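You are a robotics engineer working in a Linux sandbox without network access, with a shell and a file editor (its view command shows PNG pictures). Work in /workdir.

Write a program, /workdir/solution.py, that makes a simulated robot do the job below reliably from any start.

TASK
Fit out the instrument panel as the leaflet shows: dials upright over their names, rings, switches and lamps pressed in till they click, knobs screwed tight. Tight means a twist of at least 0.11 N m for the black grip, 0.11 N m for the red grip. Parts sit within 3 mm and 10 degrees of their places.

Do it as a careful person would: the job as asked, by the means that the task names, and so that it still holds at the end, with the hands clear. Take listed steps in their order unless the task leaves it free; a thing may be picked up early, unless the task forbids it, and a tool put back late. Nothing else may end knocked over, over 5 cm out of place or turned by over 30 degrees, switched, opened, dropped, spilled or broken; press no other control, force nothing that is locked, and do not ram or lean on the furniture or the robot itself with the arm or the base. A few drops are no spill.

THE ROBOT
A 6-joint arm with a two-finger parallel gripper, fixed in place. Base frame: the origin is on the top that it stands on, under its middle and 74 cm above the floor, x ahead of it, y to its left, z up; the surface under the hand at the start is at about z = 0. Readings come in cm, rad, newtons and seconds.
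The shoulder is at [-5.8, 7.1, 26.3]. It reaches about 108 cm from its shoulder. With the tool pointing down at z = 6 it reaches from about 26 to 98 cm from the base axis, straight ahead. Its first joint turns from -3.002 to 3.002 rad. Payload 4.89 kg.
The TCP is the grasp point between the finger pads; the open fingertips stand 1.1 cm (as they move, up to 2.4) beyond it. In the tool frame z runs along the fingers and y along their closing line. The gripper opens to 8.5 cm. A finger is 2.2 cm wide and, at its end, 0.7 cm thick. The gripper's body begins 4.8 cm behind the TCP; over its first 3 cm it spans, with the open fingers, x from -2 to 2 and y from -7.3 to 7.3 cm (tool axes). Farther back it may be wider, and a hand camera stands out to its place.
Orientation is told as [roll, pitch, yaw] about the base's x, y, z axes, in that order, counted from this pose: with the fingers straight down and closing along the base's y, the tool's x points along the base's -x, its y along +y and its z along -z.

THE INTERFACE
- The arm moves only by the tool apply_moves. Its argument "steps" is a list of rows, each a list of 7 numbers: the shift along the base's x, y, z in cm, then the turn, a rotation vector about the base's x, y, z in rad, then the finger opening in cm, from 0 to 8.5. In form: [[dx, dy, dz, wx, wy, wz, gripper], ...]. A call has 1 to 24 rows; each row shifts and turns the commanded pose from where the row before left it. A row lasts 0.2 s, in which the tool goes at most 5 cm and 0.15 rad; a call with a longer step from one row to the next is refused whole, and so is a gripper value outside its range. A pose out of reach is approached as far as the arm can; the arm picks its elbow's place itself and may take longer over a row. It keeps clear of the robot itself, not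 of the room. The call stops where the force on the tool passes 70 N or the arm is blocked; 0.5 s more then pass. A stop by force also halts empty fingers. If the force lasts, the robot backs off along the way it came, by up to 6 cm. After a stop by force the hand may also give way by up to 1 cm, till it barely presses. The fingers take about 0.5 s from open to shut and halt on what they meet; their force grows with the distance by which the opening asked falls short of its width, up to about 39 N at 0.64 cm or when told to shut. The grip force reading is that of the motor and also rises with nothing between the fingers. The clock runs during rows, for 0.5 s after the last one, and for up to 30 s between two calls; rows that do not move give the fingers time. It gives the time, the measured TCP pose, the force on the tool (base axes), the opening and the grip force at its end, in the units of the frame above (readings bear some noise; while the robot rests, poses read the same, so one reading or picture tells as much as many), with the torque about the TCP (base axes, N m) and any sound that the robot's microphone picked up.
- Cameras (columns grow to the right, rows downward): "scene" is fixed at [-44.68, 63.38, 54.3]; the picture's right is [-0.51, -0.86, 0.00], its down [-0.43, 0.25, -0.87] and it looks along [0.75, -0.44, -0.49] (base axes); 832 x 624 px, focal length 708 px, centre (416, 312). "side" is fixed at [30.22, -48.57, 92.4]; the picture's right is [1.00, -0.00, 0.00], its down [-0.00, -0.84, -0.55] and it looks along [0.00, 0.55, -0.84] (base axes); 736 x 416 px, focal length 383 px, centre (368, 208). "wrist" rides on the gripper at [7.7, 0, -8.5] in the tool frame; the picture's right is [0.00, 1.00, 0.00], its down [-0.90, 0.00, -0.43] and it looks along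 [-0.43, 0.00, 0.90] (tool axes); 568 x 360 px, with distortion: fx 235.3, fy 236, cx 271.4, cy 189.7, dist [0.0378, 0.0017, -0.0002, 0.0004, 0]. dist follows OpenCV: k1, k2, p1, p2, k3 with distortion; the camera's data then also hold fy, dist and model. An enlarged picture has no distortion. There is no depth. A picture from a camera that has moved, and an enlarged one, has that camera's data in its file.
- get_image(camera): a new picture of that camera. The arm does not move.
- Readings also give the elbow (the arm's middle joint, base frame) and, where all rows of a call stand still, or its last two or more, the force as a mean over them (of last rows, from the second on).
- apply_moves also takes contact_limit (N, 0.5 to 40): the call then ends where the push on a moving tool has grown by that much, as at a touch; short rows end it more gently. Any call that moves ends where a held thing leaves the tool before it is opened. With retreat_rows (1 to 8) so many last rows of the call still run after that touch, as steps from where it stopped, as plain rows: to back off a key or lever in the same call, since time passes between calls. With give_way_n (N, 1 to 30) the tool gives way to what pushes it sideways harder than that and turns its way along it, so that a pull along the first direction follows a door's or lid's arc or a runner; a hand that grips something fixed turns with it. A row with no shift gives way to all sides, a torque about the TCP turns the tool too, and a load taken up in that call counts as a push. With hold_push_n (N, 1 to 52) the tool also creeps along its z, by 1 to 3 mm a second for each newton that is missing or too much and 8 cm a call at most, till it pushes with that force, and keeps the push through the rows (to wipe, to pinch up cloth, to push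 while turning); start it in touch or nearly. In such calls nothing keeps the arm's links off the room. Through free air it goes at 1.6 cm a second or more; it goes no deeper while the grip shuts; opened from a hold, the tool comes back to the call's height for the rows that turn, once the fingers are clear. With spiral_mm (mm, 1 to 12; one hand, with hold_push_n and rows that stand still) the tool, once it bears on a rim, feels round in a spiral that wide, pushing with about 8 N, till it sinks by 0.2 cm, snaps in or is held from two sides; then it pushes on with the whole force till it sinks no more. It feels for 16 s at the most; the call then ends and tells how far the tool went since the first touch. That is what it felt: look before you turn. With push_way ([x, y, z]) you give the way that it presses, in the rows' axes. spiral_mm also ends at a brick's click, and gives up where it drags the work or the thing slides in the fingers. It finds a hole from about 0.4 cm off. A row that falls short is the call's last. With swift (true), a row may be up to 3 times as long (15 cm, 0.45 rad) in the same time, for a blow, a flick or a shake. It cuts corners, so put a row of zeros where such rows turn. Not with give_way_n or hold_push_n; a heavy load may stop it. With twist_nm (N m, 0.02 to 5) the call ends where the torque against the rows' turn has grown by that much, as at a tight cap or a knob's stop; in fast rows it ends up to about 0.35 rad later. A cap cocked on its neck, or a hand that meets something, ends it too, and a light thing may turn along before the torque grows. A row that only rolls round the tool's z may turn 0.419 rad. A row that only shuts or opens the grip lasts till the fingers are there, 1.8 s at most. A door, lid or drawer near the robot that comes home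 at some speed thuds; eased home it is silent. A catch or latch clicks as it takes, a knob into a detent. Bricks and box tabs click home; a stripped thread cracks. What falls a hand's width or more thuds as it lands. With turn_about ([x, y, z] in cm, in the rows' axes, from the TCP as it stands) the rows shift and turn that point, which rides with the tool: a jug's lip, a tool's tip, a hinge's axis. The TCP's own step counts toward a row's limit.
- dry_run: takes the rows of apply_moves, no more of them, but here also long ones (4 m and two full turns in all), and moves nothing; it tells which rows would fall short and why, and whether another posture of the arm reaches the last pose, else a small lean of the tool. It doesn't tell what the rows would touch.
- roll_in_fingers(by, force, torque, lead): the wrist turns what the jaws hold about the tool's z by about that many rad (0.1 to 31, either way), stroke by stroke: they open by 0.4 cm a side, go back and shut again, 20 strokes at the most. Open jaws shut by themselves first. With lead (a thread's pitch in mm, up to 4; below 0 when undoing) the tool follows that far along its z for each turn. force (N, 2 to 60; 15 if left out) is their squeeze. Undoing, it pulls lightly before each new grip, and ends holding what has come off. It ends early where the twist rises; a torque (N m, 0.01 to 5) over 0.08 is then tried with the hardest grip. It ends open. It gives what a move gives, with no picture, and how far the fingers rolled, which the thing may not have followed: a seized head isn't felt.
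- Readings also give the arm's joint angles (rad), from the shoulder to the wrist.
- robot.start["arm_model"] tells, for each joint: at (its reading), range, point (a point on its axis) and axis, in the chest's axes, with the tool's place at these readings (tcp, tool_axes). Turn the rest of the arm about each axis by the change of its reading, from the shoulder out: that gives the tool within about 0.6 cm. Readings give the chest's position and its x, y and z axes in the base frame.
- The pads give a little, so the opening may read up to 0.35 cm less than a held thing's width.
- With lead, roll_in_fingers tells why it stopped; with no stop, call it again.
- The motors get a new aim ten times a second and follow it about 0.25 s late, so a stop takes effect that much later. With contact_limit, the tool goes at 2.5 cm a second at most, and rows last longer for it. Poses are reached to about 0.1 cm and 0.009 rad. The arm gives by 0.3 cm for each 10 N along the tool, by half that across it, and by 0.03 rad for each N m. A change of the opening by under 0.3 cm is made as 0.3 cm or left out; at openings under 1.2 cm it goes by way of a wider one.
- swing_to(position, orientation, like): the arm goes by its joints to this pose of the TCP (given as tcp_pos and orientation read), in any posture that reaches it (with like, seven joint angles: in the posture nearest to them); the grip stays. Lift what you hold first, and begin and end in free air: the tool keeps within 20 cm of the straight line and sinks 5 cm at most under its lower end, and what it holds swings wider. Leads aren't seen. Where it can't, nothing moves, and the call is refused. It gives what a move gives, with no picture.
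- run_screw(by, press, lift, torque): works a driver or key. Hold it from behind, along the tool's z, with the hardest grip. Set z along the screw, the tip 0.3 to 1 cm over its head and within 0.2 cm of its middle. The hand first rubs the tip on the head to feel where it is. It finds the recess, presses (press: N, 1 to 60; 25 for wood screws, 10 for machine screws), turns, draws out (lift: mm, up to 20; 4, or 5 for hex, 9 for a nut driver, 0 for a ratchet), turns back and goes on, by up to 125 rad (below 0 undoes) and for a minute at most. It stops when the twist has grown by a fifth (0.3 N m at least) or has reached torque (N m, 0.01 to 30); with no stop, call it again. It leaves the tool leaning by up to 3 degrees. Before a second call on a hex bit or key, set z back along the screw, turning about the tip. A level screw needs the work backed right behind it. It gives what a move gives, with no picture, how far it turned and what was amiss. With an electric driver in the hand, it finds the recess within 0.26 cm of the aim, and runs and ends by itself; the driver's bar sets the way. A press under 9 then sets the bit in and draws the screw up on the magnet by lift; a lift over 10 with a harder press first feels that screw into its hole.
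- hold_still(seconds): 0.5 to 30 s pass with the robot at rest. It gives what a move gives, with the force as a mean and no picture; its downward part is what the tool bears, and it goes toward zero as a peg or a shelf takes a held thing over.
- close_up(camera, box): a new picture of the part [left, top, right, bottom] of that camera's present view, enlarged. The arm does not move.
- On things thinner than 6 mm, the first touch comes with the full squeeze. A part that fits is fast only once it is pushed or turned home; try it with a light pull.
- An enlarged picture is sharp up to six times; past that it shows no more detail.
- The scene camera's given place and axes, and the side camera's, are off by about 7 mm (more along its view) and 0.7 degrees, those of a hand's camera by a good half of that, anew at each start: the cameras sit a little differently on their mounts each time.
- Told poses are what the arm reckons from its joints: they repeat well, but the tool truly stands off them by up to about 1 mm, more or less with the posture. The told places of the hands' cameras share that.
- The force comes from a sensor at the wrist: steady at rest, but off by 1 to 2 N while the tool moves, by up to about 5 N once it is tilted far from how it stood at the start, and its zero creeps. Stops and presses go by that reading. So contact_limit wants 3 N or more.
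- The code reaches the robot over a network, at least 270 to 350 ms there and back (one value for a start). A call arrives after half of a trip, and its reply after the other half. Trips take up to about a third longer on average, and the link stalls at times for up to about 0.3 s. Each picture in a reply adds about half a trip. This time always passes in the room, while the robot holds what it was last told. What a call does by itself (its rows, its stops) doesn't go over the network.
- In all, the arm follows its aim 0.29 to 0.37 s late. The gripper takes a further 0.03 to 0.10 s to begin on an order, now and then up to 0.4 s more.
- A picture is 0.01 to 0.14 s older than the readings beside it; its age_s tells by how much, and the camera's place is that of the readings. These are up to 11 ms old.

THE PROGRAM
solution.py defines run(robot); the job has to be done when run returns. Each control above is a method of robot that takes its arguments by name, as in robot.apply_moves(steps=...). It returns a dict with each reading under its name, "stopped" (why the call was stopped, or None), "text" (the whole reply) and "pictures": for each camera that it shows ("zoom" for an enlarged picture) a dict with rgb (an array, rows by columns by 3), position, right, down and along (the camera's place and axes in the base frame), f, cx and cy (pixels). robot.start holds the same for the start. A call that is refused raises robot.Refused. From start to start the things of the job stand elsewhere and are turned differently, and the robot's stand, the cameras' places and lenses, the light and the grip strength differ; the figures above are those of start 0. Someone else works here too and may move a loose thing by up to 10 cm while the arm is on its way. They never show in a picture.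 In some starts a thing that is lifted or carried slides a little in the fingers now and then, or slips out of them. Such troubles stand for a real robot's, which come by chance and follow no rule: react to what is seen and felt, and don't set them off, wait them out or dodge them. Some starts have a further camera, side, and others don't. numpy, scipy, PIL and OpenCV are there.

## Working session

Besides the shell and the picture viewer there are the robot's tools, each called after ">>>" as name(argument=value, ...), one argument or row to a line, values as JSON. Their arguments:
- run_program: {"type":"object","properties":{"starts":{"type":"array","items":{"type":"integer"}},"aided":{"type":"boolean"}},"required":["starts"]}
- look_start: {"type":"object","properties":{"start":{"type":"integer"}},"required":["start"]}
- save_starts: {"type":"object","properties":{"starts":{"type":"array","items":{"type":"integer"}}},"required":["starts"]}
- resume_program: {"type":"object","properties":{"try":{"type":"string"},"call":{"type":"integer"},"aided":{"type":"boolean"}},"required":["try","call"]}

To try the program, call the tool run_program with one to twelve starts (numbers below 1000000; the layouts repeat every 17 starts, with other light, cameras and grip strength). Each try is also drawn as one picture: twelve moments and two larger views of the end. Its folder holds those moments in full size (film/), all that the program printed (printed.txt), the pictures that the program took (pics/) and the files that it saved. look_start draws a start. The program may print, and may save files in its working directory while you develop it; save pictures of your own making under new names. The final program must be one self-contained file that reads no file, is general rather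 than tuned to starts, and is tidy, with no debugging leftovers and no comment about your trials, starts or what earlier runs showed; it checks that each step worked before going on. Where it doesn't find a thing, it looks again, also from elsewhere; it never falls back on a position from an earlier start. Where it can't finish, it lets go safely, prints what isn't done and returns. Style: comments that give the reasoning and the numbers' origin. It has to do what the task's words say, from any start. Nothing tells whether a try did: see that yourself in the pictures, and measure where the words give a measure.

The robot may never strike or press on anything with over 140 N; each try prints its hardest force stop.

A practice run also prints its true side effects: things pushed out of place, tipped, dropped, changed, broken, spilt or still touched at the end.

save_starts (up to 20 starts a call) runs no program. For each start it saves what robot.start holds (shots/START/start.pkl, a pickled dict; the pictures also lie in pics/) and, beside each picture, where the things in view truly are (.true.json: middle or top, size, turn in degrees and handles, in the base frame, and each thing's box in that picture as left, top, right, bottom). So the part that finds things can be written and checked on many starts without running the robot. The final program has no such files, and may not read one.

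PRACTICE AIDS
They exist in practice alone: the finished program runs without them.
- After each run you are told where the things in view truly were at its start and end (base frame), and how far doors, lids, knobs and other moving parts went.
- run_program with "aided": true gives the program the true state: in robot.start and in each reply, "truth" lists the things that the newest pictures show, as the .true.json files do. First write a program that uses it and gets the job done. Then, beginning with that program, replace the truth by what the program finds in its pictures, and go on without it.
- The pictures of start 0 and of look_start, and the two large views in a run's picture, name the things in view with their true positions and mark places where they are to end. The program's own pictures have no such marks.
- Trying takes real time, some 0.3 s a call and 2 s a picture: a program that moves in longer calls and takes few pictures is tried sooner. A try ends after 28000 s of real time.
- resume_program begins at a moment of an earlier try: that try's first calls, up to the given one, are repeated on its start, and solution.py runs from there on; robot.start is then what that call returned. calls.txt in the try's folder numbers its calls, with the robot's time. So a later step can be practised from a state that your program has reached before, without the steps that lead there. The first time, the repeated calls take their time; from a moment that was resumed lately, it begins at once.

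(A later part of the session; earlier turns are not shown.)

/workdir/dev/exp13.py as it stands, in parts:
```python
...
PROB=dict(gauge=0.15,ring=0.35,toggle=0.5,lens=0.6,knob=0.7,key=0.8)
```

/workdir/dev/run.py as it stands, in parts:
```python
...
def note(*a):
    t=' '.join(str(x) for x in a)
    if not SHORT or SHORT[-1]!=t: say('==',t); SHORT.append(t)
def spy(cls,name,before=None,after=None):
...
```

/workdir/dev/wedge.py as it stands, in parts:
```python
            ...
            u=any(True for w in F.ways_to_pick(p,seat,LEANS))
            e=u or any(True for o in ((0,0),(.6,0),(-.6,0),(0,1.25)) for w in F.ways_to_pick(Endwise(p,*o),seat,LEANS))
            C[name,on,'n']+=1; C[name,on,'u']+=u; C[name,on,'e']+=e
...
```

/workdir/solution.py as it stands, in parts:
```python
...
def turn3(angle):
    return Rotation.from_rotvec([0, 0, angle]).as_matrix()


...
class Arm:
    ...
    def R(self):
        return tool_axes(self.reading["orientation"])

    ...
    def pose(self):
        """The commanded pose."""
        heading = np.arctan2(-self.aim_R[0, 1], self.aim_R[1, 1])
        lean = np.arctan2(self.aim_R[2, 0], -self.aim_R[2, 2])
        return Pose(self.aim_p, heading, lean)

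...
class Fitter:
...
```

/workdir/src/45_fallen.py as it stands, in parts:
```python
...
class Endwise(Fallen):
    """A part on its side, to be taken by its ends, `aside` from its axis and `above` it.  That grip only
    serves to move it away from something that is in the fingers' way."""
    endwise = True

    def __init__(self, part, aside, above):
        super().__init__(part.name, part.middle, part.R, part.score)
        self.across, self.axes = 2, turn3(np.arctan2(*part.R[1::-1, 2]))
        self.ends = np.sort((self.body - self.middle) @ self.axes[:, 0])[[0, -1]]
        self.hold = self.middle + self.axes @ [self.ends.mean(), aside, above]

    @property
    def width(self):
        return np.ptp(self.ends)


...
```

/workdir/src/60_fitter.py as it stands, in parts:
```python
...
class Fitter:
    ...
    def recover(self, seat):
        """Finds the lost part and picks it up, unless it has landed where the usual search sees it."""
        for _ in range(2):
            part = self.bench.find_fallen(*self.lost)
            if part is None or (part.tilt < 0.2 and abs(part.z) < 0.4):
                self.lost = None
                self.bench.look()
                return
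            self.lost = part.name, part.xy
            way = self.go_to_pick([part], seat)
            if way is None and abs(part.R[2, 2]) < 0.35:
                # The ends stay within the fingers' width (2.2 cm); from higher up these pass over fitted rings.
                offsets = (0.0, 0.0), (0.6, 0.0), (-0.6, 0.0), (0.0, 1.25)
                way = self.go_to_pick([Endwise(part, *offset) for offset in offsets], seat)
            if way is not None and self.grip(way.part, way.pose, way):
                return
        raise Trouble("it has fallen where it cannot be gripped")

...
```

```bash
cd /workdir; cat dev/run.py | cut -c1-220; grep panel runs/037_start*/short.txt | grep '\[' | cut -c1-80
```

```text
import builtins
SHORT=[]
def print(*a): say('==',*a); SHORT.append(' '.join(str(x) for x in a)); builtins.print(*a)
def note(*a):
    t=' '.join(str(x) for x in a)
    if not SHORT or SHORT[-1]!=t: say('==',t); SHORT.append(t)
def spy(cls,name,before=None,after=None):
    f=getattr(cls,name)
    def g(self,*a,**k):
        if before: before(self,*a,**k)
        try: r=f(self,*a,**k)
        except Trouble as e:
            note('  !!',name,e); raise
        if after: after(self,r,*a,**k)
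        return r
    setattr(cls,name,g)
def _panel(s,r):
    EXTRA['panel']=(s.panel.origin,s.panel.angle); EXTRA['white']=s.white; note('panel',s.panel.origin.round(2),'%.2f'%np.degrees(s.panel.angle),s.arm.errors[:3].round(2),(s.arm.errors[3:]*1000).round(1))
spy(Bench,'find_panel',after=_panel)
spy(Bench,'search',after=lambda s,r,n,near=None: (len(n)>1 or not r) and note('  search',len(n),r,len(s.parts)))
spy(Fitter,'fit',before=lambda s,n,seat: note(n,s.arm.reading['time_s'],s.arm.posture,'#%d'%CALLS[0]))
spy(Bench,'forget_around',before=lambda s,xy: note('  !! no way',xy.round(1)))
spy(Fitter,'close_look',after=lambda s,r,p: note('  seen' if not p.z else '  check',r.name,(r.xy-p.xy).round(2),'%.1f'%np.degrees(wrap(r.angle-p.angle)),'%.2f'%r.score))
spy(Fitter,'grip',after=lambda s,r,part,pose,way: (not r or pose.lean or way.posture<0) and note('  grip',r,'lean',pose.lean,'posture',way.posture,'gap',s.arm.width))
spy(Fitter,'put_back',before=lambda s: note('  put back'))
spy(Fitter,'insert',after=lambda s,r,way: note('  in %.2f'%(s.arm.p[2]-way.pose.p[2]),(s.arm.p-way.pose.p)[:2].round(2),'spiral'*('in row 3' in s.arm.heard and 'two sides' in s.arm.heard),'click'*s.clicked()))
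spy(Fitter,'check_dial')
spy(Fitter,'caught',after=lambda s,r: note('  caught',r))
spy(Fitter,'put_away',before=lambda s: note('  put away',s.arm.width))
spy(Fitter,'press',after=lambda s,r,p: note('  pressed',PUSH[0]))
spy(Fitter,'roll',after=lambda s,r,by,t=0: note('  rolled',r,'%.2f'%s.arm.p[2]))
spy(Mover,'swing',after=lambda s,r: note('  swing',r,'loaded'*len(s.load[:1])))
PUSH=[0]
def _rows(s,rows,**k):
    if 'hold_push_n' in k: PUSH[0]=k['hold_push_n']
    if 'push_way' in k: note('  %s from z %.2f'%('spiral' if 'spiral_mm' in k else 'shove',s.p[2]))
spy(Arm,'rows',before=_rows)
def _end(s,r): s.arm.look(at_height(s.bench.panel.to_base(PANEL_OUTLINE),PANEL_TOP))
spy(Fitter,'withdraw',after=_end)
_run=run
def run(robot):
    try: _run(Spy(robot))
    finally:
        save(); open('short.txt','w').write('\n'.join(SHORT)+'\n')
_fb=FallenFit.best
def _best(s,places):
    p=_fb(s,places); ids=[next(i for i,l in enumerate(LOG) if l['pic']['rgb'] is v.rgb) for v in s.views]; name=s.name
    T=[t for i in ids for t in (LOG[i]['truth'] or []) if t['name']==name and np.linalg.norm(np.array(t['centre'])-p.middle)<3]
    note('  fallen',name,ids[0],len(ids),len(places),p.middle.round(1),'tilt %.0f score %.2f'%(np.degrees(p.tilt),p.score),'true',T and (T[0]['centre'],T[0]['tilt']))
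    EXTRA.setdefault('fits',[]).append(dict(name=name,ids=ids,places=[q for q,_ in places],solids=[(x.normals,x.offsets) for x in s.solids],known=[(name,m[:2],0,m[2]-MIDDLES[s.kind][2]) for m in s.taken],middle=p.middle,
    return p
FallenFit.best=_best
spy(Fitter,'recover')
runs/037_start0/short.txt:panel [30.85 16.65] 314.99 [-0.18 -0.16  0.5 ] [-1.6 -
runs/037_start10/short.txt:panel [33.45 50.01] 269.94 [-0.05 -0.36  0.72] [-6.  
runs/037_start14/short.txt:panel [33.51 30.06] 270.06 [ 0.21 -0.12 -0.16] [-6.6 
runs/037_start3/short.txt:panel [ 55.   -28.56] 179.89 [-0.29 -0.17  1.21] [-3.8
runs/037_start4/short.txt:panel [33.5 10. ] 269.99 [-0.09 -0.07  0.19] [ 2.1  7.
```

```bash
cd /workdir; cat > dev/exp14.py <<'E'

# endwise grips: natural at two layouts, forced elsewhere
FORCE=[False]; SEEN=set()
_gtp=Fitter.go_to_pick
def go_to_pick(s,parts,seat):
    p=parts[0]
    if FORCE[0] and p.fallen and not p.endwise and abs(p.R[2,2])<0.35 and s.bench.left[0] not in SEEN:
        SEEN.add(s.bench.left[0]); note('  forced endwise'); return None
    w=_gtp(s,parts,seat)
    if p.endwise: note('  endwise',w and (round(w.part.width,2),(w.part.hold-w.part.middle).round(2),w.pose.lean))
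    return w
Fitter.go_to_pick=go_to_pick
_w=Fitter.work
def work2(s):
    o=s.bench.panel.origin
    if min(np.linalg.norm(o-q) for q in ([30.85,16.65],[55,-28.56]))>1:
        FORCE[0]=True; s.bench.left=s.bench.left[10:]; PROB.update(toggle=1,lens=1,knob=1,key=1)
    _w(s)
Fitter.work=work2
spy(Fitter,'lay',after=lambda s,r,w,p: note('  laid',s.held is None,w.pose.p.round(1)))
spy(Fitter,'grip',after=lambda s,r,part,pose,way: part.endwise and note('  endwise grip',r,s.arm.width))
E
cat src/*.py dev/devlog.py dev/run.py dev/exp13.py dev/exp14.py > solution.py; python3 -m py_compile solution.py
```

```text
(no output)
```

>>> run_program(
  starts=[0,3,14,4],
  aided=true,
)

```text
start 0: the program ran to its end; ended at 2468 s after 1073 calls; force stops 2, the hardest at 70 N; side effects: none; picture: runs/038_start0/film.png
truly, at the start (base frame, cm): fuel gauge middle [17.8, 33.2, 1.7], turned -15.0 degrees; speed gauge middle [6.8, 28.2, 1.7], turned -63.0 degrees; horizon gauge middle [7.6, 44.9, 1.7], turned -54.0 degrees; altitude gauge middle [-6.5, 31.5, 1.7], turned 14.0 degrees; engine gauge middle [0.2, 38.3, 1.7], turned -49.0 degrees; starter key middle [60.5, 1.0, 2.6], turned -45.0 degrees; bezel ring middle [29.4, -10.7, 0.8], turned -30.0 degrees; bezel ring middle [46.8, -11.3, 0.8], turned -19.0 degrees; bezel ring middle [52.5, -21.3, 0.8], turned -76.0 degrees; bezel ring middle [47.0, 1.6, 0.8], turned -44.0 degrees; bezel ring middle [54.9, -5.8, 0.8], turned -30.0 degrees; toggle middle [12.0, 49.5, 2.6], turned -45.0 degrees; toggle middle [15.2, 46.3, 2.6], turned -45.0 degrees; toggle middle [18.4, 43.1, 2.6], turned -45.0 degrees; red lens middle [63.6, -2.1, 2.4], turned -45.0 degrees; green lens middle [57.3, 4.2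, 2.4], turned -45.0 degrees
truly, at the end (base frame, cm): fuel gauge middle [21.3, 26.4, 3.5], turned -44.0 degrees; speed gauge middle [29.5, 26.4, 3.5], turned -45.0 degrees; horizon gauge middle [35.8, 21.7, 3.5], turned -45.0 degrees; altitude gauge middle [40.5, 15.3, 3.5], turned -45.0 degrees; engine gauge middle [40.6, 7.1, 3.5], turned -45.0 degrees; starter key middle [30.8, 16.6, 4.9], turned -45.0 degrees; bezel ring middle [40.6, 7.1, 4.8], turned 45.0 degrees; bezel ring middle [21.2, 26.4, 4.8], turned 41.0 degrees; bezel ring middle [40.5, 15.3, 4.8], turned 14.0 degrees; bezel ring middle [35.9, 21.7, 4.8], turned 5.0 degrees; bezel ring middle [29.5, 26.4, 4.8], turned 60.0 degrees; toggle middle [30.4, 9.9, 4.5], turned -46.0 degrees; toggle middle [27.2, 13.1, 4.5], turned -45.0 degrees; toggle middle [24.0, 16.3, 4.5], turned -45.0 degrees; red lens middle [27.6, 19.8, 4.3], turned -29.0 degrees; green lens middle [33.9, 13.4, 4.3], turned -69.0 degrees
The panel is fitted out.

start 3: the program ran to its end; ended at 2153 s after 947 calls; force stops 0; side effects: none; picture: runs/038_start3/film.png
truly, at the start (base frame, cm): fuel gauge middle [76.3, -28.9, 1.7], turned -153.0 degrees; speed gauge middle [77.0, -11.8, 1.7], turned 164.0 degrees; horizon gauge middle [85.3, -29.4, 1.7], turned 155.0 degrees; altitude gauge middle [98.4, -18.5, 1.7], turned -101.0 degrees; engine gauge middle [89.6, -11.5, 1.7], turned 170.0 degrees; starter key middle [23.0, -38.5, 2.6], turned 180.0 degrees; bezel ring middle [42.2, -8.5, 0.8], turned 145.0 degrees; bezel ring middle [25.2, -10.0, 0.8], turned -148.0 degrees; bezel ring middle [24.8, -20.5, 0.8], turned -143.0 degrees; bezel ring middle [31.0, -30.2, 0.8], turned -175.0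 degrees; bezel ring middle [18.0, -30.9, 0.8], turned 159.0 degrees; toggle middle [91.5, -38.5, 2.6], turned 180.0 degrees; toggle middle [87.0, -38.5, 2.6], turned 180.0 degrees; toggle middle [82.5, -38.5, 2.6], turned 180.0 degrees; red lens middle [18.5, -38.5, 2.4], turned 180.0 degrees; green lens middle [27.5, -38.5, 2.4], turned 180.0 degrees
truly, at the end (base frame, cm): fuel gauge middle [68.7, -28.8, 3.5], turned -180.0 degrees; speed gauge middle [62.8, -34.5, 3.5], turned -179.0 degrees; horizon gauge middle [55.0, -35.7, 3.5], turned 180.0 degrees; altitude gauge middle [47.2, -34.5, 3.5], turned -180.0 degrees; engine gauge middle [41.3, -28.7, 3.5], turned -179.0 degrees; starter key middle [55.0, -28.5, 4.9], turned 180.0 degrees; bezel ring middle [62.8, -34.5, 4.8], turned 115.0 degrees; bezel ring middle [41.3, -28.7, 4.8], turned -178.0 degrees; bezel ring middle [47.2, -34.5, 4.8], turned -118.0 degrees; bezel ring middle [68.7, -28.7, 4.8], turned -96.0 degrees; bezel ring middle [55.0, -35.7, 4.8], turned -127.0 degrees; toggle middle [50.5, -23.5, 4.5], turned 179.0 degrees; toggle middle [55.0, -23.5, 4.5], turned -180.0 degrees; toggle middle [59.5, -23.5, 4.5], turned 0.0 degrees; red lens middle [59.5, -28.5, 4.3], turned -178.0 degrees; green lens middle [50.5, -28.5, 4.3], turned -139.0 degrees
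The panel is fitted out.

start 14: the program ran to its end; ended at 3741 s after 1355 calls; force stops 0; side effects: none; picture: runs/038_start14/film.png
truly, at the start (base frame, cm): fuel gauge middle [36.1, 49.9, 1.7], turned -67.0 degrees; speed gauge middle [14.2, 52.0, 1.7], turned -120.0 degrees; horizon gauge middle [22.2, 54.3, 1.7], turned -106.0 degrees; altitude gauge middle [35.5, 64.8, 1.7], turned -50.0 degrees; engine gauge middle [26.6, 63.5, 1.7], turned -123.0 degrees; starter key middle [43.5, -2.0, 2.6], turned -90.0 degrees; bezel ring middle [22.7, 8.0, 0.8], turned -71.0 degrees; bezel ring middle [17.4, -5.6, 0.8], turned -81.0 degrees; bezel ring middle [33.3, -18.1, 0.8], turned -91.0 degrees; bezel ring middle [36.7, 5.3, 0.8], turned -87.0 degrees; bezel ring middle [27.4, -5.0, 0.8], turned -81.0 degrees; toggle middle [43.5, 66.5, 2.6], turned -90.0 degrees; toggle middle [43.5, 62.0, 2.6], turned -90.0 degrees; toggle middle [43.5, 57.5, 2.6], turned -90.0 degrees; red lens middle [43.5, -6.5, 2.4], turned -90.0 degrees; green lens middle [43.5, 2.5, 2.4], turned -90.0 degrees
truly, at the end (base frame, cm): fuel gauge middle [36.1, 49.9, 1.7], turned -67.0 degrees; speed gauge middle [14.2, 52.0, 1.7], turned -120.0 degrees; horizon gauge middle [22.2, 54.3, 1.7], turned -106.0 degrees; altitude gauge middle [35.5, 64.8, 1.7], turned -50.0 degrees; engine gauge middle [26.6, 63.5, 1.7], turned -123.0 degrees; starter key middle [33.5, 29.9, 4.9], turned -90.0 degrees; bezel ring middle [22.7, 8.0, 0.8], turned -71.0 degrees; bezel ring middle [17.4, -5.6, 0.8], turned -81.0 degrees; bezel ring middle [33.3, -18.1, 0.8], turned -91.0 degrees; bezel ring middle [36.7, 5.3, 0.8], turned -87.0 degrees; bezel ring middle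 [23.4, -5.4, 0.8], turned -73.0 degrees; toggle middle [28.5, 30.0, 4.5], turned 89.0 degrees; toggle middle [33.9, 45.9, 0.9], turned -38.0 degrees; toggle middle [28.5, 34.5, 4.5], turned -90.0 degrees; red lens middle [33.5, 34.5, 4.3], turned 28.0 degrees; green lens middle [33.5, 25.5, 4.3], turned -121.0 degrees
The panel is fitted out.

start 4: the program ran to its end; ended at 2159 s after 814 calls; force stops 0; side effects: none; picture: runs/038_start4/film.png
truly, at the start (base frame, cm): fuel gauge middle [40.7, 28.3, 1.7], turned -62.0 degrees; speed gauge middle [32.0, 35.2, 1.7], turned -160.0 degrees; horizon gauge middle [33.6, 46.3, 1.7], turned -88.0 degrees; altitude gauge middle [25.4, 53.2, 1.7], turned -13.0 degrees; engine gauge middle [15.7, 42.0, 1.7], turned -115.0 degrees; starter key middle [43.5, -22.0, 2.6], turned -90.0 degrees; bezel ring middle [22.3, -12.5, 0.8], turned -72.0 degrees; bezel ring middle [17.7, -22.5, 0.8], turned -86.0 degrees; bezel ring middle [19.3, -34.6, 0.8], turned -91.0 degrees; bezel ring middle [35.6, -14.6, 0.8], turned -106.0 degrees; bezel ring middle [27.1, -21.5, 0.8], turned -68.0 degrees; toggle middle [43.5, 46.5, 2.6], turned -90.0 degrees; toggle middle [43.5, 42.0, 2.6], turned -90.0 degrees; toggle middle [43.5, 37.5, 2.6], turned -90.0 degrees; red lens middle [43.5, -26.5, 2.4], turned -90.0 degrees; green lens middle [43.5, -17.5, 2.4], turned -90.0 degrees
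truly, at the end (base frame, cm): fuel gauge middle [40.7, 28.3, 1.7], turned -62.0 degrees; speed gauge middle [32.0, 35.2, 1.7], turned -160.0 degrees; horizon gauge middle [33.6, 46.3, 1.7], turned -88.0 degrees; altitude gauge middle [25.4, 53.2, 1.7], turned -13.0 degrees; engine gauge middle [15.7, 42.0, 1.7], turned -115.0 degrees; starter key middle [33.5, 10.0, 4.9], turned -94.0 degrees; bezel ring middle [22.3, -12.5, 0.8], turned -72.0 degrees; bezel ring middle [17.7, -22.5, 0.8], turned -86.0 degrees; bezel ring middle [19.3, -34.6, 0.8], turned -91.0 degrees; bezel ring middle [35.6, -14.6, 0.8], turned -106.0 degrees; bezel ring middle [27.1, -21.5, 0.8], turned -68.0 degrees; toggle middle [28.5, 10.0, 4.5], turned -90.0 degrees; toggle middle [28.5, 5.5, 4.5], turned 90.0 degrees; toggle middle [28.5, 14.5, 4.5], turned -90.0 degrees; red lens middle [33.5, 14.5, 4.3], turned -141.0 degrees; green lens middle [33.5, 5.5, 4.3], turned -54.0 degrees
The panel is fitted out.
```

```bash
cd /workdir; for s in 0 3 14 4; do echo "== $s"; grep -i "DROP\|endwise\|GAVE\|!!\|laid" runs/038_start$s/short.txt | uniq | cut -c1-120 | head -44; done; grep -n "passed its limit" -B3 runs/038_start0/trace.txt | cut -c1-240
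```

```text
== 0
  DROP at [ 0.2 38.3 13.7]
  !! grip it was lost in lifting
  !! fit it was lost in lifting
  DROP at [47.1  1.6 11.5]
  !! grip it was lost in lifting
  !! fit it was lost in lifting
  DROP at [48.3  3.  11.6]
  !! grip it was lost in lifting
  !! fit it was lost in lifting
  DROP at [24.1 16.3  9.6]
  !! fit dropped
  DROP at [22.3 28.1 13.2]
  !! fit dropped
  DROP at [30.9 17.9 13.3]
  !! fit dropped
  endwise (np.float64(2.98), array([-0.61,  0.46,  1.25]), 0.0)
  !! grip it was lost in lifting
  !! recover it was lost in lifting
  !! fit it was lost in lifting
  laid True [ 32.3 -15.6   2.5]
  DROP at [57.4  4.2 13.5]
  !! grip it was lost in lifting
  !! fit it was lost in lifting
  DROP at [34.5  5.3 11.2]
  !! fit dropped
  laid True [49.8 -9.3  2.5]
== 3
  DROP at [ 77.  -11.9  13.7]
  !! grip it was lost in lifting
  !! fit it was lost in lifting
  DROP at [ 30.9 -30.2  11.5]
  !! grip it was lost in lifting
  !! fit it was lost in lifting
  DROP at [ 40.9 -30.6  11.6]
  !! fit dropped
  DROP at [ 59.5 -23.6  13. ]
  !! fit dropped
  !! insert it did not go into its seat
  !! fit it did not go into its seat
  laid True [58.5 -7.6  3. ]
  DROP at [ 18.5 -38.6  13.5]
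  !! grip it was lost in lifting
  !! fit it was lost in lifting
  DROP at [ 47.7 -29.8  13.2]
  !! fit dropped
  DROP at [ 15.2 -30.5  12.2]
  !! put_away dropped
  !! fit dropped
  laid True [ 58.9 -12.1   2.8]
  DROP at [ 23.  -38.5  13.9]
  !! grip it was lost in lifting
  !! fit it was lost in lifting
== 14
  DROP at [43.5 57.5 13.3]
  !! grip it was lost in lifting
  !! fit it was lost in lifting
  DROP at [28.4 30.1  9.6]
  !! fit dropped
  forced endwise
  endwise (np.float64(4.01), array([-0.14, -0.03,  1.25]), 0.0)
  endwise grip False 5.3
  DROP at [31.4 32.9 13. ]
  !! fit dropped
  !! fit it was not found
  GAVE UP toggle
  DROP at [37.6 17.4 13.3]
  !! fit dropped
  forced endwise
  endwise (np.float64(3.0), array([-0.77,  0.58,  0.  ]), 0.0)
  endwise grip True 2.96
  laid True [10.9 29.3  2.4]
  DROP at [43.5  2.6 13.5]
  !! grip it was lost in lifting
  !! fit it was lost in lifting
  forced endwise
  endwise (np.float64(2.98), array([-0.5 , -0.57,  0.  ]), 0.0)
  endwise grip True 2.96
  laid True [12.  29.6  2.5]
  DROP at [38.4  2.6 11.8]
  !! fit dropped
  forced endwise
  endwise (np.float64(1.97), array([-0.01,  0.01,  0.  ]), 0.0)
  endwise grip True 1.87
  laid True [11.5 30.   3. ]
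  !! recover it has fallen where it cannot be gripped
  !! fit it has fallen where it cannot be gripped
  laid True [12.2 29.8  2.7]
  laid True [13.  29.5  2.6]
  DROP at [35.3 51.6 11.8]
  !! fit dropped
  DROP at [38.4 14.1 13.6]
  !! fit dropped
  forced endwise
  endwise (np.float64(4.01), array([ 0.91, -0.15,  0.  ]), 0.0)
  endwise grip True 4.02
  laid True [12.4 29.9  2.3]
  !! fit it sits askew
== 4
  DROP at [28.7 14.5  9.5]
  !! fit dropped
  DROP at [28.6  9.9  9.6]
  !! fit dropped
  forced endwise
  endwise (np.float64(4.08), array([0.08, 0.07, 1.25]), 0.0)
  endwise grip False 5.44
  DROP at [30.3  9.2 13.1]
  !! fit dropped
  forced endwise
  endwise (np.float64(4.15), array([ 0.05, -0.6 ,  0.  ]), 0.0)
  endwise grip True 4.08
  laid True [12.1 29.7  2.7]
  DROP at [37.2 -0.4 13.2]
  !! fit dropped
  forced endwise
  endwise None
  DROP at [ 43.5 -17.5  13.6]
  !! grip it was lost in lifting
  !! fit it was lost in lifting
  DROP at [ 30.3 -11.2  11.7]
  !! fit dropped
  DROP at [40.1 51.  11.9]
  !! grip it was lost in lifting
  !! fit it was lost in lifting
  laid False [35.6 46.   2.6]
  laid False [33.6 46.   2.6]
  laid False [31.6 48.   2.6]
  laid False [31.6 46.   2.6]
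  laid True [29.6 48.   2.6]
  DROP at [33.5 10.1 10.4]
  !! fit dropped
  forced endwise
  endwise (np.float64(4.02), array([0.67, 0.61, 0.  ]), 0.0)
  endwise grip False 5.31
712-#703 apply g/settle t 1415.6 p [34.98, 6.69, 7.5] o [0.003, -0.004, 0.925] F [-0.3, -0.3, 0.2] T [0.04, -0.04, 0.07] gap 4.27 0.1 
713-#704 apply g/settle t 1417.0 p [34.98, 6.69, 7.5] o [0.003, -0.004, 0.925] F [-0.3, -0.4, 0.3] T [0.05, -0.03, 0.06] gap 4.27 0.1 
714-#705 apply g/jaws t 1418.1 p [35.02, 6.68, 7.64] o [0.002, -0.004, 0.927] F [-1.16, -0.03, 4.05] T [0.07, 0.06, 0.06] gap 2.81 27.6 
715:    >> stopped in row 1: the force on the tool passed its limit at 70 N (the readings are from after the stop); the commanded pose is now the measured one
716-#706 apply g/grip t 1419.6 p [35.06, 6.7, 8.19] o [0.002, -0.004, 0.925] F [-3.2, 0.9, 11.4] T [0.02, -0.01, 0.04] gap 1.8 3.9 
717:    >> stopped in row 4: the force on the tool passed its limit at 70 N (the readings are from after the stop); the commanded pose is now the measured one
```

```bash
cd /workdir; python3 - <<'E'
def sub(f,a,b):
    s=open(f).read(); assert s.count(a)==1,(f,a,s.count(a)); open(f,'w').write(s.replace(a,b))
sub('src/45_fallen.py','''    """A part on its side, to be taken by its ends, `aside` from its axis and `above` it.  That grip only
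    serves to move it away from something that is in the fingers' way."""
    endwise = True

    def __init__(self, part, aside, above):
        super().__init__(part.name, part.middle, part.R, part.score)
        self.across, self.axes = 2, turn3(np.arctan2(*part.R[1::-1, 2]))
        self.ends = np.sort((self.body - self.middle) @ self.axes[:, 0])[[0, -1]]
        self.hold = self.middle + self.axes @ [self.ends.mean(), aside, above]
''','''    """A part on its side, to be taken by its ends with the fingers `aside` from its axis.  That grip only
    serves to move it away from something that bars the proper one."""
    endwise = True

    def __init__(self, part, aside):
        super().__init__(part.name, part.middle, part.R, part.score)
        axes = turn3(np.arctan2(*part.R[1::-1, 2]))
        self.across, self.ends = 2, np.sort((self.body - self.middle) @ axes[:, 0])[[0, -1]]
        self.hold = self.middle + axes @ [self.ends.mean(), aside, 0.0]
''')
sub('src/60_fitter.py','''            if way is None and abs(part.R[2, 2]) < 0.35:
                # The ends stay within the fingers' width (2.2 cm); from higher up these pass over fitted rings.
                offsets = (0.0, 0.0), (0.6, 0.0), (-0.6, 0.0), (0.0, 1.25)
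                way = self.go_to_pick([Endwise(part, *offset) for offset in offsets], seat)
''','''            if way is None and abs(part.R[2, 2]) < 0.35:    # fingers 2.2 cm wide have 0.6 cm to spare either side
                way = self.go_to_pick([Endwise(part, aside) for aside in (0.0, 0.6, -0.6)], seat)
''')
E
cd dev; sed -i 's/for o in ((0,0),(.6,0),(-.6,0),(0,1.25))/for o in ((0,),(.6,),(-.6,))/' wedge.py; python3 wedge.py 1; cd ..; cat src/*.py > solution.py; awk 'length>120 {print FILENAME":"FNR": "length}' src/*.py | wc -l; awk 'length>120 {print FILENAME":"FNR": "$0}' src/*.py; grep -n "askew" -B8 -A8 runs/038_start14/short.txt | cut -c1-150 | tail -22
```

```text
toggle [('rack', [16, 6, 13]), ('panel', [16, 7, 14])]
red lens [('rack', [16, 5, 9]), ('panel', [16, 4, 8])]
black knob [('rack', [16, 4, 13]), ('panel', [16, 7, 16])]
starter key [('rack', [16, 2, 9]), ('panel', [16, 6, 12])]
38
src/20_arm.py:251:             rows.append([*(pose.p - p), *Rotation.from_matrix(pose.R @ R.T).as_rotvec(), self.gap if gap is None else gap])
src/20_arm.py:287:         return HandView(dict(self.robot.start["pictures"]["wrist"], position=pose.p - self.shift + pose.R @ self.camera_at,
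src/25_room.py:31:     return Solid(np.r_[at_height(normals, 0.0), [[0, 0, 1], [0, 0, -1]]], np.r_[(normals * outline).sum(1), top, -bottom])
src/25_room.py:56:     points += [(*(r * unit(a)), z) for r, z in ((3.8, -10.3), (3.8, -14), (4, -18), (6, -24)) for a in np.arange(5) * np.pi / 4]
src/25_room.py:72:     return [Pose(start.p + shift * t, start.heading + turn * t, start.lean + tilt * t) for t in np.arange(1, count + 1) / count]
src/25_room.py:93:         ends = [Pose([np.clip(self.kin.radius(pose.p), inner, outer), self.kin.bearing(pose.p), pose.p[2]], pose.heading)
src/25_room.py:97:         arc = [Pose(at_height(axis + pose.p[0] * unit(pose.p[1]), pose.p[2]), pose.heading) for pose in ends[:1] + between(*ends, count)]
src/25_room.py:108:         low = self.floor - min(self.skin([Pose((0, 0, 0), 0.0, lean)])[..., 2].min() for lean in (start.lean, goal.lean))
src/25_room.py:110:         for rise in ((0, 0), (0, 2), (2, 0), (2, 2), (0, 4.5), (4.5, 0), (4.5, 4.5), (0, 8), (8, 0), (8, 8), (13, 13), (18, 18)):
src/25_room.py:113:                 across = between(up, over) if inner is None else self.round_base(up, over, inner, 85.0 if posture == USUAL else 52.0)
src/25_room.py:168:             reply = self.arm.call("swing_to", position=p.tolist(), orientation=orientation.tolist(), like=joints.tolist())
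src/25_room.py:188:             if clearance(np.array([points @ R.T + p for p, R in way]), self.solids) < 4 or not self.follow(self.route_to(home)):
src/40_parts.py:147: FACES = np.array([sample(cv2.GaussianBlur(draw_face(name).astype(np.float32), (0, 0), 50 * FACE_BLUR), FACE_POINTS * 50 + 130)
src/40_parts.py:178: RING_CIRCLES = np.array([(2.61, RING_TOP, 1), (2.24, RING_TOP, 1), (2.11, 1.28, 1), (2.45, 0, 1), (2.77, 0, 1), (2.43, RING_TOP, -1.5)])
src/40_parts.py:246:             inside, outside = (sample(feature, shifts[:, None, None] + uv + side * widths * normals) for side in (-1, 1))
src/40_parts.py:309:                 if (part.kind != "toggle" or on_rack(view, part, white)) and (part.kind != "key" or inner_tint(view, part, white) > 1.7):
src/45_fallen.py:12: STAGES = [(24, 0.2, 0.15, 0.16), (10, 0.12, 0.1, 0.1), (5, 0.07, 0.06, 0.06), (3, 0.04, 0.03, 0.04), (1, 0.02, 0.02, 0.03)]
src/45_fallen.py:105:             found.append((view, edge_field(image, pixel, 0.5), tints, np.float32(view.hand == 0), (1.5 * blur + 0.05) / pixel))
src/45_fallen.py:127:         points = part.placed(np.r_[corners, corners * [0, 0, 1]] if self.kind == "toggle" else corners) + shifts[:, None]
src/50_bench.py:13: PANEL_STOPS = [((0, 5), 14, 0.0, USUAL), ((-12, 0), 14, 1.2, USUAL), ((-6, 0), 20, 2.2, USUAL), ((12, 0), 14, -1.2, USUAL),
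src/50_bench.py:14:                ((6, 0), 20, -2.2, USUAL), ((0, -2), 12, 0.0, FLIPPED), ((-11, -2), 12, 1.2, FLIPPED), ((11, -2), 12, -1.2, FLIPPED)]
src/50_bench.py:51:         return any(self.mover.reach(Pose(at_height(self.panel.to_base(xy), z + lift), heading), posture) for lift in (0, 3, 6, 10))
src/50_bench.py:69:                 views.append(self.arm.look(at_height(level_grid(panel.to_base(np.array(xy) * 0.7), 9.0, 9.0), PANEL_TOP)))
src/50_bench.py:79:         guesses = [spot_panel(View(picture), (35, 0), 100, 0.8) for picture in self.arm.robot.start["pictures"].values()]
src/50_bench.py:107:                 if self.kin.allows(pose, USUAL, 0.1) is None or clearance(self.mover.skin([pose]), self.mover.solids) < 3:
src/50_bench.py:131:             if old.name not in self.wanted or any(new.name == old.name and np.linalg.norm(new.xy - old.xy) < 2 for new in found):
src/50_bench.py:165:         self.parts = [other for other in self.parts if other.kind != part.kind or np.linalg.norm(other.xy - part.xy) > 2]
src/50_bench.py:207:                 part = fit(wide, [place for place in places if all(np.linalg.norm(place[0][:2] - xy) > 2.5 for xy in checked)])
src/50_bench.py:212:                 part = fit(close, [(part.middle, np.zeros(3))] + likely_places(close, name, self.white, part.xy, 3.5, 2))
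src/60_fitter.py:126:                         and clearance(self.mover.skin(between(pose, path[0], 4) + between(*path, 4), OPEN), self.mover.solids) > 1.3):
src/60_fitter.py:136:                     yield Way(moving + 0.5 * choice + 4 * (np.maximum(0.8 - room, 0) ** 2).sum(), pose, path, posture, gap)
src/60_fitter.py:183:                         yield way._replace(cost=way.cost + leaning + min(later) + 3 * (part.score < SURE[part.kind]), part=part)
src/60_fitter.py:199:             ways = [way._replace(cost=way.cost + sum(2.0 for pose in self.tried if np.linalg.norm(pose.p - way.pose.p) < 2
src/60_fitter.py:227:             seen = self.close_look(next((new for new in self.bench.named(name) if np.linalg.norm(new.xy - near) < 2), part))
src/60_fitter.py:232:             aimed = grasp_pose(seen, way.pose.heading + (seen.angle - part.angle) * (seen.kind in ("toggle", "key")), way.pose.lean)
src/60_fitter.py:234:             if seen.name == name and np.linalg.norm(seen.xy - part.xy) < 0.6 and clearance(skin, self.bench.obstacles(but=seen)) > 0:
src/60_fitter.py:369:                  if all(self.kin.allows(Pose(at_height(spot, z), self.kin.bearing(spot) + 1.2), posture, 0.1) is not None
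src/60_fitter.py:468:             if looks[-1].score < SURE[part.kind] and self.bench.go_over_panel(self.bench.panel.from_base(part.xy), 13, turn):
180-  laid True [12.4 29.9  2.3]
181-  fallen starter key 268 3 12 [11.4 30.1  0.3] tilt 89 score 0.76 true ([11.9, 29.5, 0.3], 90)
182-  fallen starter key 271 3 3 [11.4 30.1  0.4] tilt 91 score 0.80 true ([11.9, 29.5, 0.3], 90)
183-  grip True lean 0.95 posture 1 gap 2.42
184-  shove from z 8.55
185-  spiral from z 8.53
186-  in 0.22 [-0.1   0.04]  
187-  check starter key [-0.66 -0.02] -6.9 0.73
188:  !! fit it sits askew
189-starter key 3676.3 1 #1329
190-  shove from z 8.50
191-  spiral from z 7.91
192-  in -0.06 [-0.07 -0.36]  
193-  check starter key [-0.02 -0.06] 0.0 1.00
194-The panel is fitted out.
```

```bash
cd /workdir; sed -n 40,142p src/30_panel.py; sed -n 110,320p src/40_parts.py
```

```text
def strongest_edges(view, points, normals, reach):
    """The pixel of the strongest colour change within `reach` along each 3D normal."""
    steps = np.linspace(-reach, reach, 41)
    uv = view.project(points[:, None] + steps[:, None] * normals[:, None])
    change = np.linalg.norm(gaussian_filter1d(view.sample(uv), 1.5, axis=1, order=1, mode="nearest"), axis=2)
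    peak = change.argmax(1)
    good = view.inside(uv).all(1) & (peak > 2) & (peak < 38) & (change.max(1) > 0.8)
    row, peak = np.arange(len(peak)), np.clip(peak, 1, 39)
    before, top, after = change[row, peak - 1], change[row, peak], change[row, peak + 1]
    offset = 0.5 * (before - after) / (before - 2 * top + after - 1e-9)
    return uv[row, peak] + offset[:, None] * (uv[row, peak + 1] - uv[row, peak - 1]) / 2, good


class Panel:
    def __init__(self, origin, angle):
        self.origin, self.angle = np.array(origin, float), float(angle)

    def to_base(self, xy):
        return np.asarray(xy, float) @ turn2(self.angle).T + self.origin

    def from_base(self, xy):
        return (np.asarray(xy, float)[..., :2] - self.origin) @ turn2(self.angle)


def align_edges(view, panel, points, normals):
    """Where the panel's edge points lie in one picture.  Tries all the shifts, turns and sizes that
    a rough pose and an uncalibrated camera leave open, so as not to settle on a neighbouring edge."""
    field = edge_field(plan_view(view, panel.origin, 24.0, 0.08, PANEL_TOP, 0.12), 0.08, 0.5)
    shifts = level_grid((0, 0), 2.1, 0.15).reshape(-1, 1, 2)
    trials = []
    for angle in panel.angle + np.linspace(-0.06, 0.06, 7):
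        ways = unit(2 * (np.arctan2(normals[::2, 1], normals[::2, 0]) + angle))
        for size in np.linspace(0.94, 1.06, 7):
            placed = size * points @ turn2(angle).T
            scores = (sample(field, (placed[::2] + shifts + 24.0) / 0.08) * ways).sum((1, 2))
            trials.append((scores.max(), panel.origin + placed + shifts[scores.argmax()]))
    return max(trials, key=lambda trial: trial[0])[1]


def fit_panel(views, panel):
    """Fits the panel's pose and the errors of the arm's readings to edges in the hand camera's views.
    Returns both, and the share of the edge points in view that lie within 0.6 mm."""
    points, normals = panel_edges()
    x = np.r_[panel.origin, panel.angle, np.zeros(len(ERROR_SIZES))]

    def misses(y, found):
        """An error of its stated size counts like one edge that is 0.3 mm off."""
        trial = Panel(y[:2], y[2])
        return np.concatenate([((trial.from_base(view.correct(y[3:]).on_level(uv, PANEL_TOP)) - points[good])
                                * normals[good]).sum(1) for view, uv, good in found] + [0.03 * y[3:] / ERROR_SIZES])

    for attempt, reach in enumerate((0.25, 0.25, 0.2, 0.15)):
        trial, found, in_view = Panel(x[:2], x[2]), [], 0
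        for view in views:
            view.correct(x[3:])
            placed = align_edges(view, trial, points, normals) if attempt == 0 else trial.to_base(points)
            placed = at_height(placed, PANEL_TOP)
            uv, good = strongest_edges(view, placed, at_height(normals @ turn2(x[2]).T, 0.0), reach)
            in_view += view.inside(view.project(placed), 8).sum()
            if good.any():
                found.append((view, uv[good], good))
        if not found:
            return panel, x[3:], 0.0
        x = least_squares(misses, x, args=(found,), loss="soft_l1" if attempt == 0 else "cauchy",
                          f_scale=reach / 4, x_scale="jac").x
    return Panel(x[:2], x[2]), x[3:], (abs(misses(x, found)) < 0.06).sum() / max(in_view, 60)


def bench_colour(colours):
    """The bench is the commonest bright, nearly grey surface; its colour shows the light's cast."""
    colours = colours.reshape(-1, 3)
    brightest = colours.max(1)
    grey = colours[(np.ptp(colours, axis=1) < 0.3 * brightest) & (brightest > 0.6 * np.percentile(brightest, 90))]
    return np.median(grey if len(grey) > 20 else colours, axis=0) + 1


def spot_panel(view, centre, half, step):
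    """The best match of the panel's green shape within a square: (score up to 1, Panel)."""
    grid = level_grid(centre, half, step)
    points = at_height(grid, PANEL_TOP)
    seen = view.in_sight(points)
    if seen.sum() < 100:
        return 0.0, None
    colours = view.sample(view.project(points))
    logs = np.log((colours + 4) / bench_colour(colours[seen]))
    # Against the bench the paint is less than 0.7 as bright and some 15 % greener.
    green = np.clip((logs[..., 1] - (logs[..., 0] + logs[..., 2]) / 2 - 0.04) / 0.06, 0, 1) * (logs[..., 1] < -0.3)
    evidence = ((2 * green - 1) * seen).astype(np.float32)
    best = (0.0, None)
    for angle in np.arange(0, 2 * np.pi, np.radians(4)):
        local = level_grid((0, 0), 23.0, step) @ turn2(angle)
        outside = prism(PANEL_OUTLINE, -1, 1).distance(at_height(local, 0.0))
        paint = outside < 0
        for seat in DIAL_SEATS.values():
            paint &= np.linalg.norm(local - seat, axis=-1) > DIAL_HOLE
        bare = ~paint & (outside < 2.5)
        kernel = (paint / paint.sum() - bare / bare.sum()) / 2
        score = cv2.filter2D(evidence, -1, kernel.astype(np.float32), borderType=cv2.BORDER_CONSTANT)
        if score.max() > best[0]:
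            best = (float(score.max()), Panel(grid[np.unravel_index(score.argmax(), score.shape)], angle))
    return best
        band(0, 2.23, -90, 90, (65, 135, 195))
        band(0, 2.23, 90, 270, (120, 68, 38))
        for half, y, thick in ((2.23, 0, 0.07), (0.33, 0.4, 0.04), (0.5, 0.8, 0.04), (0.33, -0.4, 0.04)):
            bar(half, y, thick, white)
        bar(1.1, -0.04, 0.12, (220, 140, 30))
    elif name == "altitude":
        ink, needle = black, 0
        band(0, 2.23, -180, 180, white)
        for tick in range(0, 360, 18):
            band(1.47, 1.97, tick - 1.2, tick + 1.2, black)
    else:
        colour, span, ticks, needle = {"fuel": ((220, 175, 30), 81, 5, 35), "speed": ((45, 155, 70), 135, 11, -50),
                                       "engine": ((205, 45, 40), 135, 11, 55)}[name]
        band(1.5, 1.92, -span, span, colour)
        for tick in np.linspace(-span, span, ticks):
            band(1.45, 1.95, tick - 1.3, tick + 1.3, white)
    if needle is not None:
        fill(np.array([(0, 1.6), (0.13, 0), (0, -0.35), (-0.13, 0)]) @ turn2(-np.radians(needle)).T, ink)
        band(0, 0.2, -180, 180, (120, 120, 120))
    # Once blurred, the name is a bar about half ink; longer names are set smaller.
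    behind = image[80, 130].astype(float)
    bar(0.9, -0.97, 1.95 / len(name) + 0.02, tuple((behind + 0.45 * (np.array(ink) - behind)).tolist()))
    return image


def face_spectrum(polar, rim):
    """Brightness and two colour differences, the latter counted double, without their means and
    scaled to length one (so that glare and shade drop out); then the spectrum round the circle,
    for the radii within `rim`."""
    within = FACE_RADII < rim
    r, g, b = np.moveaxis(polar[..., within, :, :], -1, 0)
    values = np.stack([(r + g + b) / 3, r - g, g - b], -3)
    values = (values - values.mean((-1, -2), keepdims=True)) * np.sqrt(FACE_RADII[within])[:, None]
    values /= np.sqrt((values ** 2).sum((-1, -2, -3), keepdims=True)) + 1e-6
    return np.fft.rfft(values, axis=-1)


FACES = np.array([sample(cv2.GaussianBlur(draw_face(name).astype(np.float32), (0, 0), 50 * FACE_BLUR), FACE_POINTS * 50 + 130)
                  for name in DIAL_SEATS])


def fit_gauge(view, xy, z=0.0, rim=2.4, reach=0.7):
    """The dial that best matches the picture near xy; its score is a correlation, up to 1."""
    image = plan_view(view, xy, 3.4, 0.05, z + GAUGE_FACE, FACE_BLUR)
    faces, shift = face_spectrum(FACES, rim), np.zeros(2)
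    for step in reach / np.array([2.0, 5.0, 15.0]):
        shifts = level_grid(shift, 2 * step, step).reshape(-1, 2)
        seen = face_spectrum(sample(image, (shifts[:, None, None] + FACE_POINTS + 3.4) / 0.05), rim)
        match = np.fft.irfft(np.einsum("scrk,fcrk->sfk", seen, faces.conj()), axis=-1)
        index, face, turn = np.unravel_index(match.argmax(), match.shape)
        shift = shifts[index]
    before, top, after = match[index, face].take([turn - 1, turn, turn + 1], mode="wrap")
    turn += 0.5 * (before - after) / (before - 2 * top + after - 1e-9)
    return Part(GAUGES[face], xy + shift, turn * FACE_ANGLES[1], top, z)


# --- Rings: chrome mirrors its surroundings, so only the direction of its edges is reliable --

def roundness(field, step, inner, outer):
    """How well the edges in a band round each point run along circles about it, from -1 to 1."""
    x, y = np.moveaxis(level_grid((0, 0), outer, step), -1, 0)
    band = (np.hypot(x, y) >= inner) & (np.hypot(x, y) <= outer)
    kernel = (unit(2 * np.arctan2(y, x)) * band[..., None] / band.sum()).astype(np.float32)
    return sum(cv2.filter2D(field[..., k], -1, kernel[..., k], borderType=cv2.BORDER_CONSTANT) for k in (0, 1))


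# Its circles as (radius, height, weight), measured from pictures: the two edges of the flat top, the
# lip, the inner and the outer foot; and the middle of the top, where there is no edge.
RING_CIRCLES = np.array([(2.61, RING_TOP, 1), (2.24, RING_TOP, 1), (2.11, 1.28, 1), (2.45, 0, 1), (2.77, 0, 1), (2.43, RING_TOP, -1.5)])


def fit_ring(view, xy, z=0.0, reach=1.2):
    """The ring near xy, by those of its circles that are in sight; the score tells how round they are."""
    image = plan_view(view, xy, 4.6, 0.04, z + RING_TOP, 0.05)
    angles = np.arange(72) * np.pi / 36
    dy, dx = np.gradient(np.log(image.mean(-1) + 12))
    slopes = np.dstack([dx, dy]).astype(np.float32)
    radii, heights, weights = np.repeat(RING_CIRCLES, len(angles), axis=0).T
    normals = np.tile(unit(angles), (len(RING_CIRCLES), 1))
    points = view.on_level(view.project(at_height(xy + radii[:, None] * normals, z + heights)), z + RING_TOP) - xy
    shown = (heights > 0) | (abs(np.linalg.norm(points, axis=1) - 2.42) > 0.4) & (
        (np.linalg.norm(points, axis=1) < 2.42) == (radii < 2.6))
    points, normals, weights = points[shown], normals[shown], weights[shown]
    shift = np.zeros(2)
    for step, count in ((0.05, round(reach / 0.05)), (0.0125, 4)):
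        shifts = level_grid(shift, count * step, step).reshape(-1, 2)
        values = sample(slopes, (shifts[:, None] + points + 4.6) / 0.04)
        across, along = (values * normals).sum(-1), (values * normals[:, ::-1] * [1, -1]).sum(-1)
        shift = shifts[((np.sqrt(abs(across)) - np.sqrt(abs(along))) @ weights).argmax()]
    band = shift + np.arange(2.0, 2.81, 0.05)[:, None, None] * unit(angles)
    radial = (sample(edge_field(image, 0.04, 0.5), (band + 4.6) / 0.04) * unit(2 * angles)).sum(-1)
    # The worst third of the way round counts as much as the whole, so that an arc is no ring.
    thirds = np.convolve(np.tile(radial.mean(0), 2), np.ones(24) / 24, "valid")
    return Part("bezel ring", xy + shift, 0.0, (thirds.min() + thirds.mean()) / 2, z)


# --- Plain-coloured parts: their outline is fitted to where their colour ends ----------------

def tint(name, colours):
    """How strongly colours (with the bench's as 1, 1, 1) are those of a part; its usual
    surroundings, bench or wood, lie about 1 lower."""
    r, g, b = np.moveaxis(np.log(colours + 0.06), -1, 0)
    if name.startswith("red"):
        return (r - g - 0.7 * np.maximum(g - b, 0)) / 0.8
    if name.startswith("green"):
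        return (g - np.maximum(r, b)) / 0.6
    if name == "blue":
        return (b - r) / 0.7
    if name == "starter key":
        return np.minimum((r - g) / 0.24, (g - b) / 0.37)
    return -np.maximum(np.maximum(r, g), b) / 0.9


def outline(view, points, count=48):
    """Evenly spread pixels on the outline of a convex body, and the outward normals there."""
    hull = cv2.convexHull(view.project(points).astype(np.float32))[:, 0].astype(float)
    sides = np.roll(hull, -1, 0) - hull
    ends = np.cumsum(np.linalg.norm(sides, axis=1))
    along = (np.arange(count) + 0.5) * ends[-1] / count
    side = np.searchsorted(ends, along)
    ways = sides[side] / np.linalg.norm(sides[side], axis=1, keepdims=True)
    return hull[side] + sides[side] - ways * (ends[side] - along)[:, None], ways[:, ::-1] * [1, -1]


def fit_outline(view, part, white, reach=0.7, turns=(0.0,)):
    """Shifts and turns a part till its colour is inside the outline and not outside."""
    feature = tint(part.name, view.smooth / white).astype(np.float32)
    pixel = pixel_size(view, part.middle)
    for step, widths, spread in ((reach / 4, (0.2, 0.35), turns), (reach / 12, (0.08, 0.16), (-0.1, 0, 0.1)),
                                 (reach / 36, (0.04, 0.08, 0.16), (-0.06, -0.03, 0, 0.03, 0.06))):
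        places = level_grid(part.xy, 4 * step, step).reshape(-1, 2)
        shifts = view.project(at_height(places, part.middle[2])) - view.project(part.middle)
        widths = np.maximum(np.array(widths) / pixel, np.arange(len(widths)) * 0.6 + 1.2)[:, None, None]
        trials = []
        for turn in spread if part.kind in ("toggle", "key") else (0.0,):
            uv, normals = outline(view, Part(part.name, part.xy, part.angle + turn, z=part.z).points)
            inside, outside = (sample(feature, shifts[:, None, None] + uv + side * widths * normals) for side in (-1, 1))
            scores = np.tanh(1.5 * (inside - outside)).mean((1, 2))
            trials.append(Part(part.name, places[scores.argmax()], part.angle + turn, scores.max(), part.z))
        part = max(trials, key=lambda trial: trial.score)
    if inner_tint(view, part, white) < (1.3 if part.kind == "key" else 0.55):
        part.score = 0.0
    return part


def inner_tint(view, part, white):
    """The tint within a part's outline.  The key's is 1.65 to 2.5, that of wood 0.9 and more in shade."""
    uv, _ = outline(view, part.points)
    inward = np.array([0.2, 0.45, 0.7])[:, None, None] * (uv.mean(0) - uv)
    return np.median(tint(part.name, view.sample(uv + inward) / white))


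def on_rack(view, part, white):
    """Whether there is wood round a part: a fifth redder than the bench, and a third less blue."""
    uv, normals = outline(view, part.points)
    r, g, b = np.log(view.sample(uv + normals * 0.35 / pixel_size(view, part.middle)) / white + 0.06).T
    return np.mean((r - g > 0.11) & (r - g < 0.4) & (g - b > 0.18)) > 0.3


# --- All parts in a picture ------------------------------------------------------------------

def apart(view, part, others):
    """Whether a part's place in the picture is not already taken by one of the others."""
    here = tuple(view.project(part.middle).tolist())
    return all(cv2.pointPolygonTest(outline(view, other.points)[0].astype(np.float32), here, False) < 0
               and np.linalg.norm(other.xy - part.xy) > 0.7 * (other.radius + part.radius) for other in others)


def find_parts(view, white, names, usable, angle):
    """The loose parts of these names in a picture.  `usable` tells which 3D points the picture shows on
    the open bench; toggles and the key, which look alike from two sides, get the turn nearest `angle`."""
    rays = view.rays(level_grid(view.size / 2, view.size / 2, 20.0).reshape(-1, 2))
    ground = view.c[:2] + rays[:, :2] * (view.c[2] / np.maximum(-rays[:, 2], 0.55))[:, None]
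    centre, half, step = (ground.min(0) + ground.max(0)) / 2, np.ptp(ground, axis=0) / 2 + 2, 0.125
    grid = level_grid(centre, half, step)

    def places(score, floor, z):
        xy = np.array([grid[index] for index in summits(score, floor, 8)]).reshape(-1, 2)
        return xy[usable(at_height(xy, z))][:14] if len(xy) else xy

    found = []

    def keep(trials):
        for part in sorted(trials, key=lambda part: -part.score):
            if part.name in names and part.score > SURE[part.kind] and apart(view, part, found):
                found.append(part)

    field = edge_field(plan_view(view, centre, half, step, GAUGE_FACE, 0.12), step, 0.8)
    score = np.maximum(roundness(field, step, 1.4, 2.5), roundness(field, step, 2.05, 2.55))
    keep(fit_gauge(view, xy) for xy in places(score, 0.15, GAUGE_FACE))
    trials = []
    for name in COLOURED:
        model = Part(name, centre, angle)
        z, blur = model.middle[2], 0.6 * model.radius / step
        feature = tint(name, plan_view(view, centre, half, step, z, 0.12) / white).astype(np.float32)
        score = cv2.GaussianBlur(feature, (0, 0), blur) - cv2.GaussianBlur(feature, (0, 0), 2 * blur)
        for xy in places(score, 0.1, z):
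            if apart(view, Part(name, xy), found):
                part = fit_outline(view, Part(name, xy, angle), white, turns=np.arange(-6, 6) * np.pi / 12)
                if (part.kind != "toggle" or on_rack(view, part, white)) and (part.kind != "key" or inner_tint(view, part, white) > 1.7):
                    trials.append(part)
    keep(trials)
    field = edge_field(plan_view(view, centre, half, step, RING_TOP, 0.12), step, 0.4)
    keep(fit_ring(view, xy) for xy in places(roundness(field, step, 2.0, 2.8), 0.2, RING_TOP))
    return found
```

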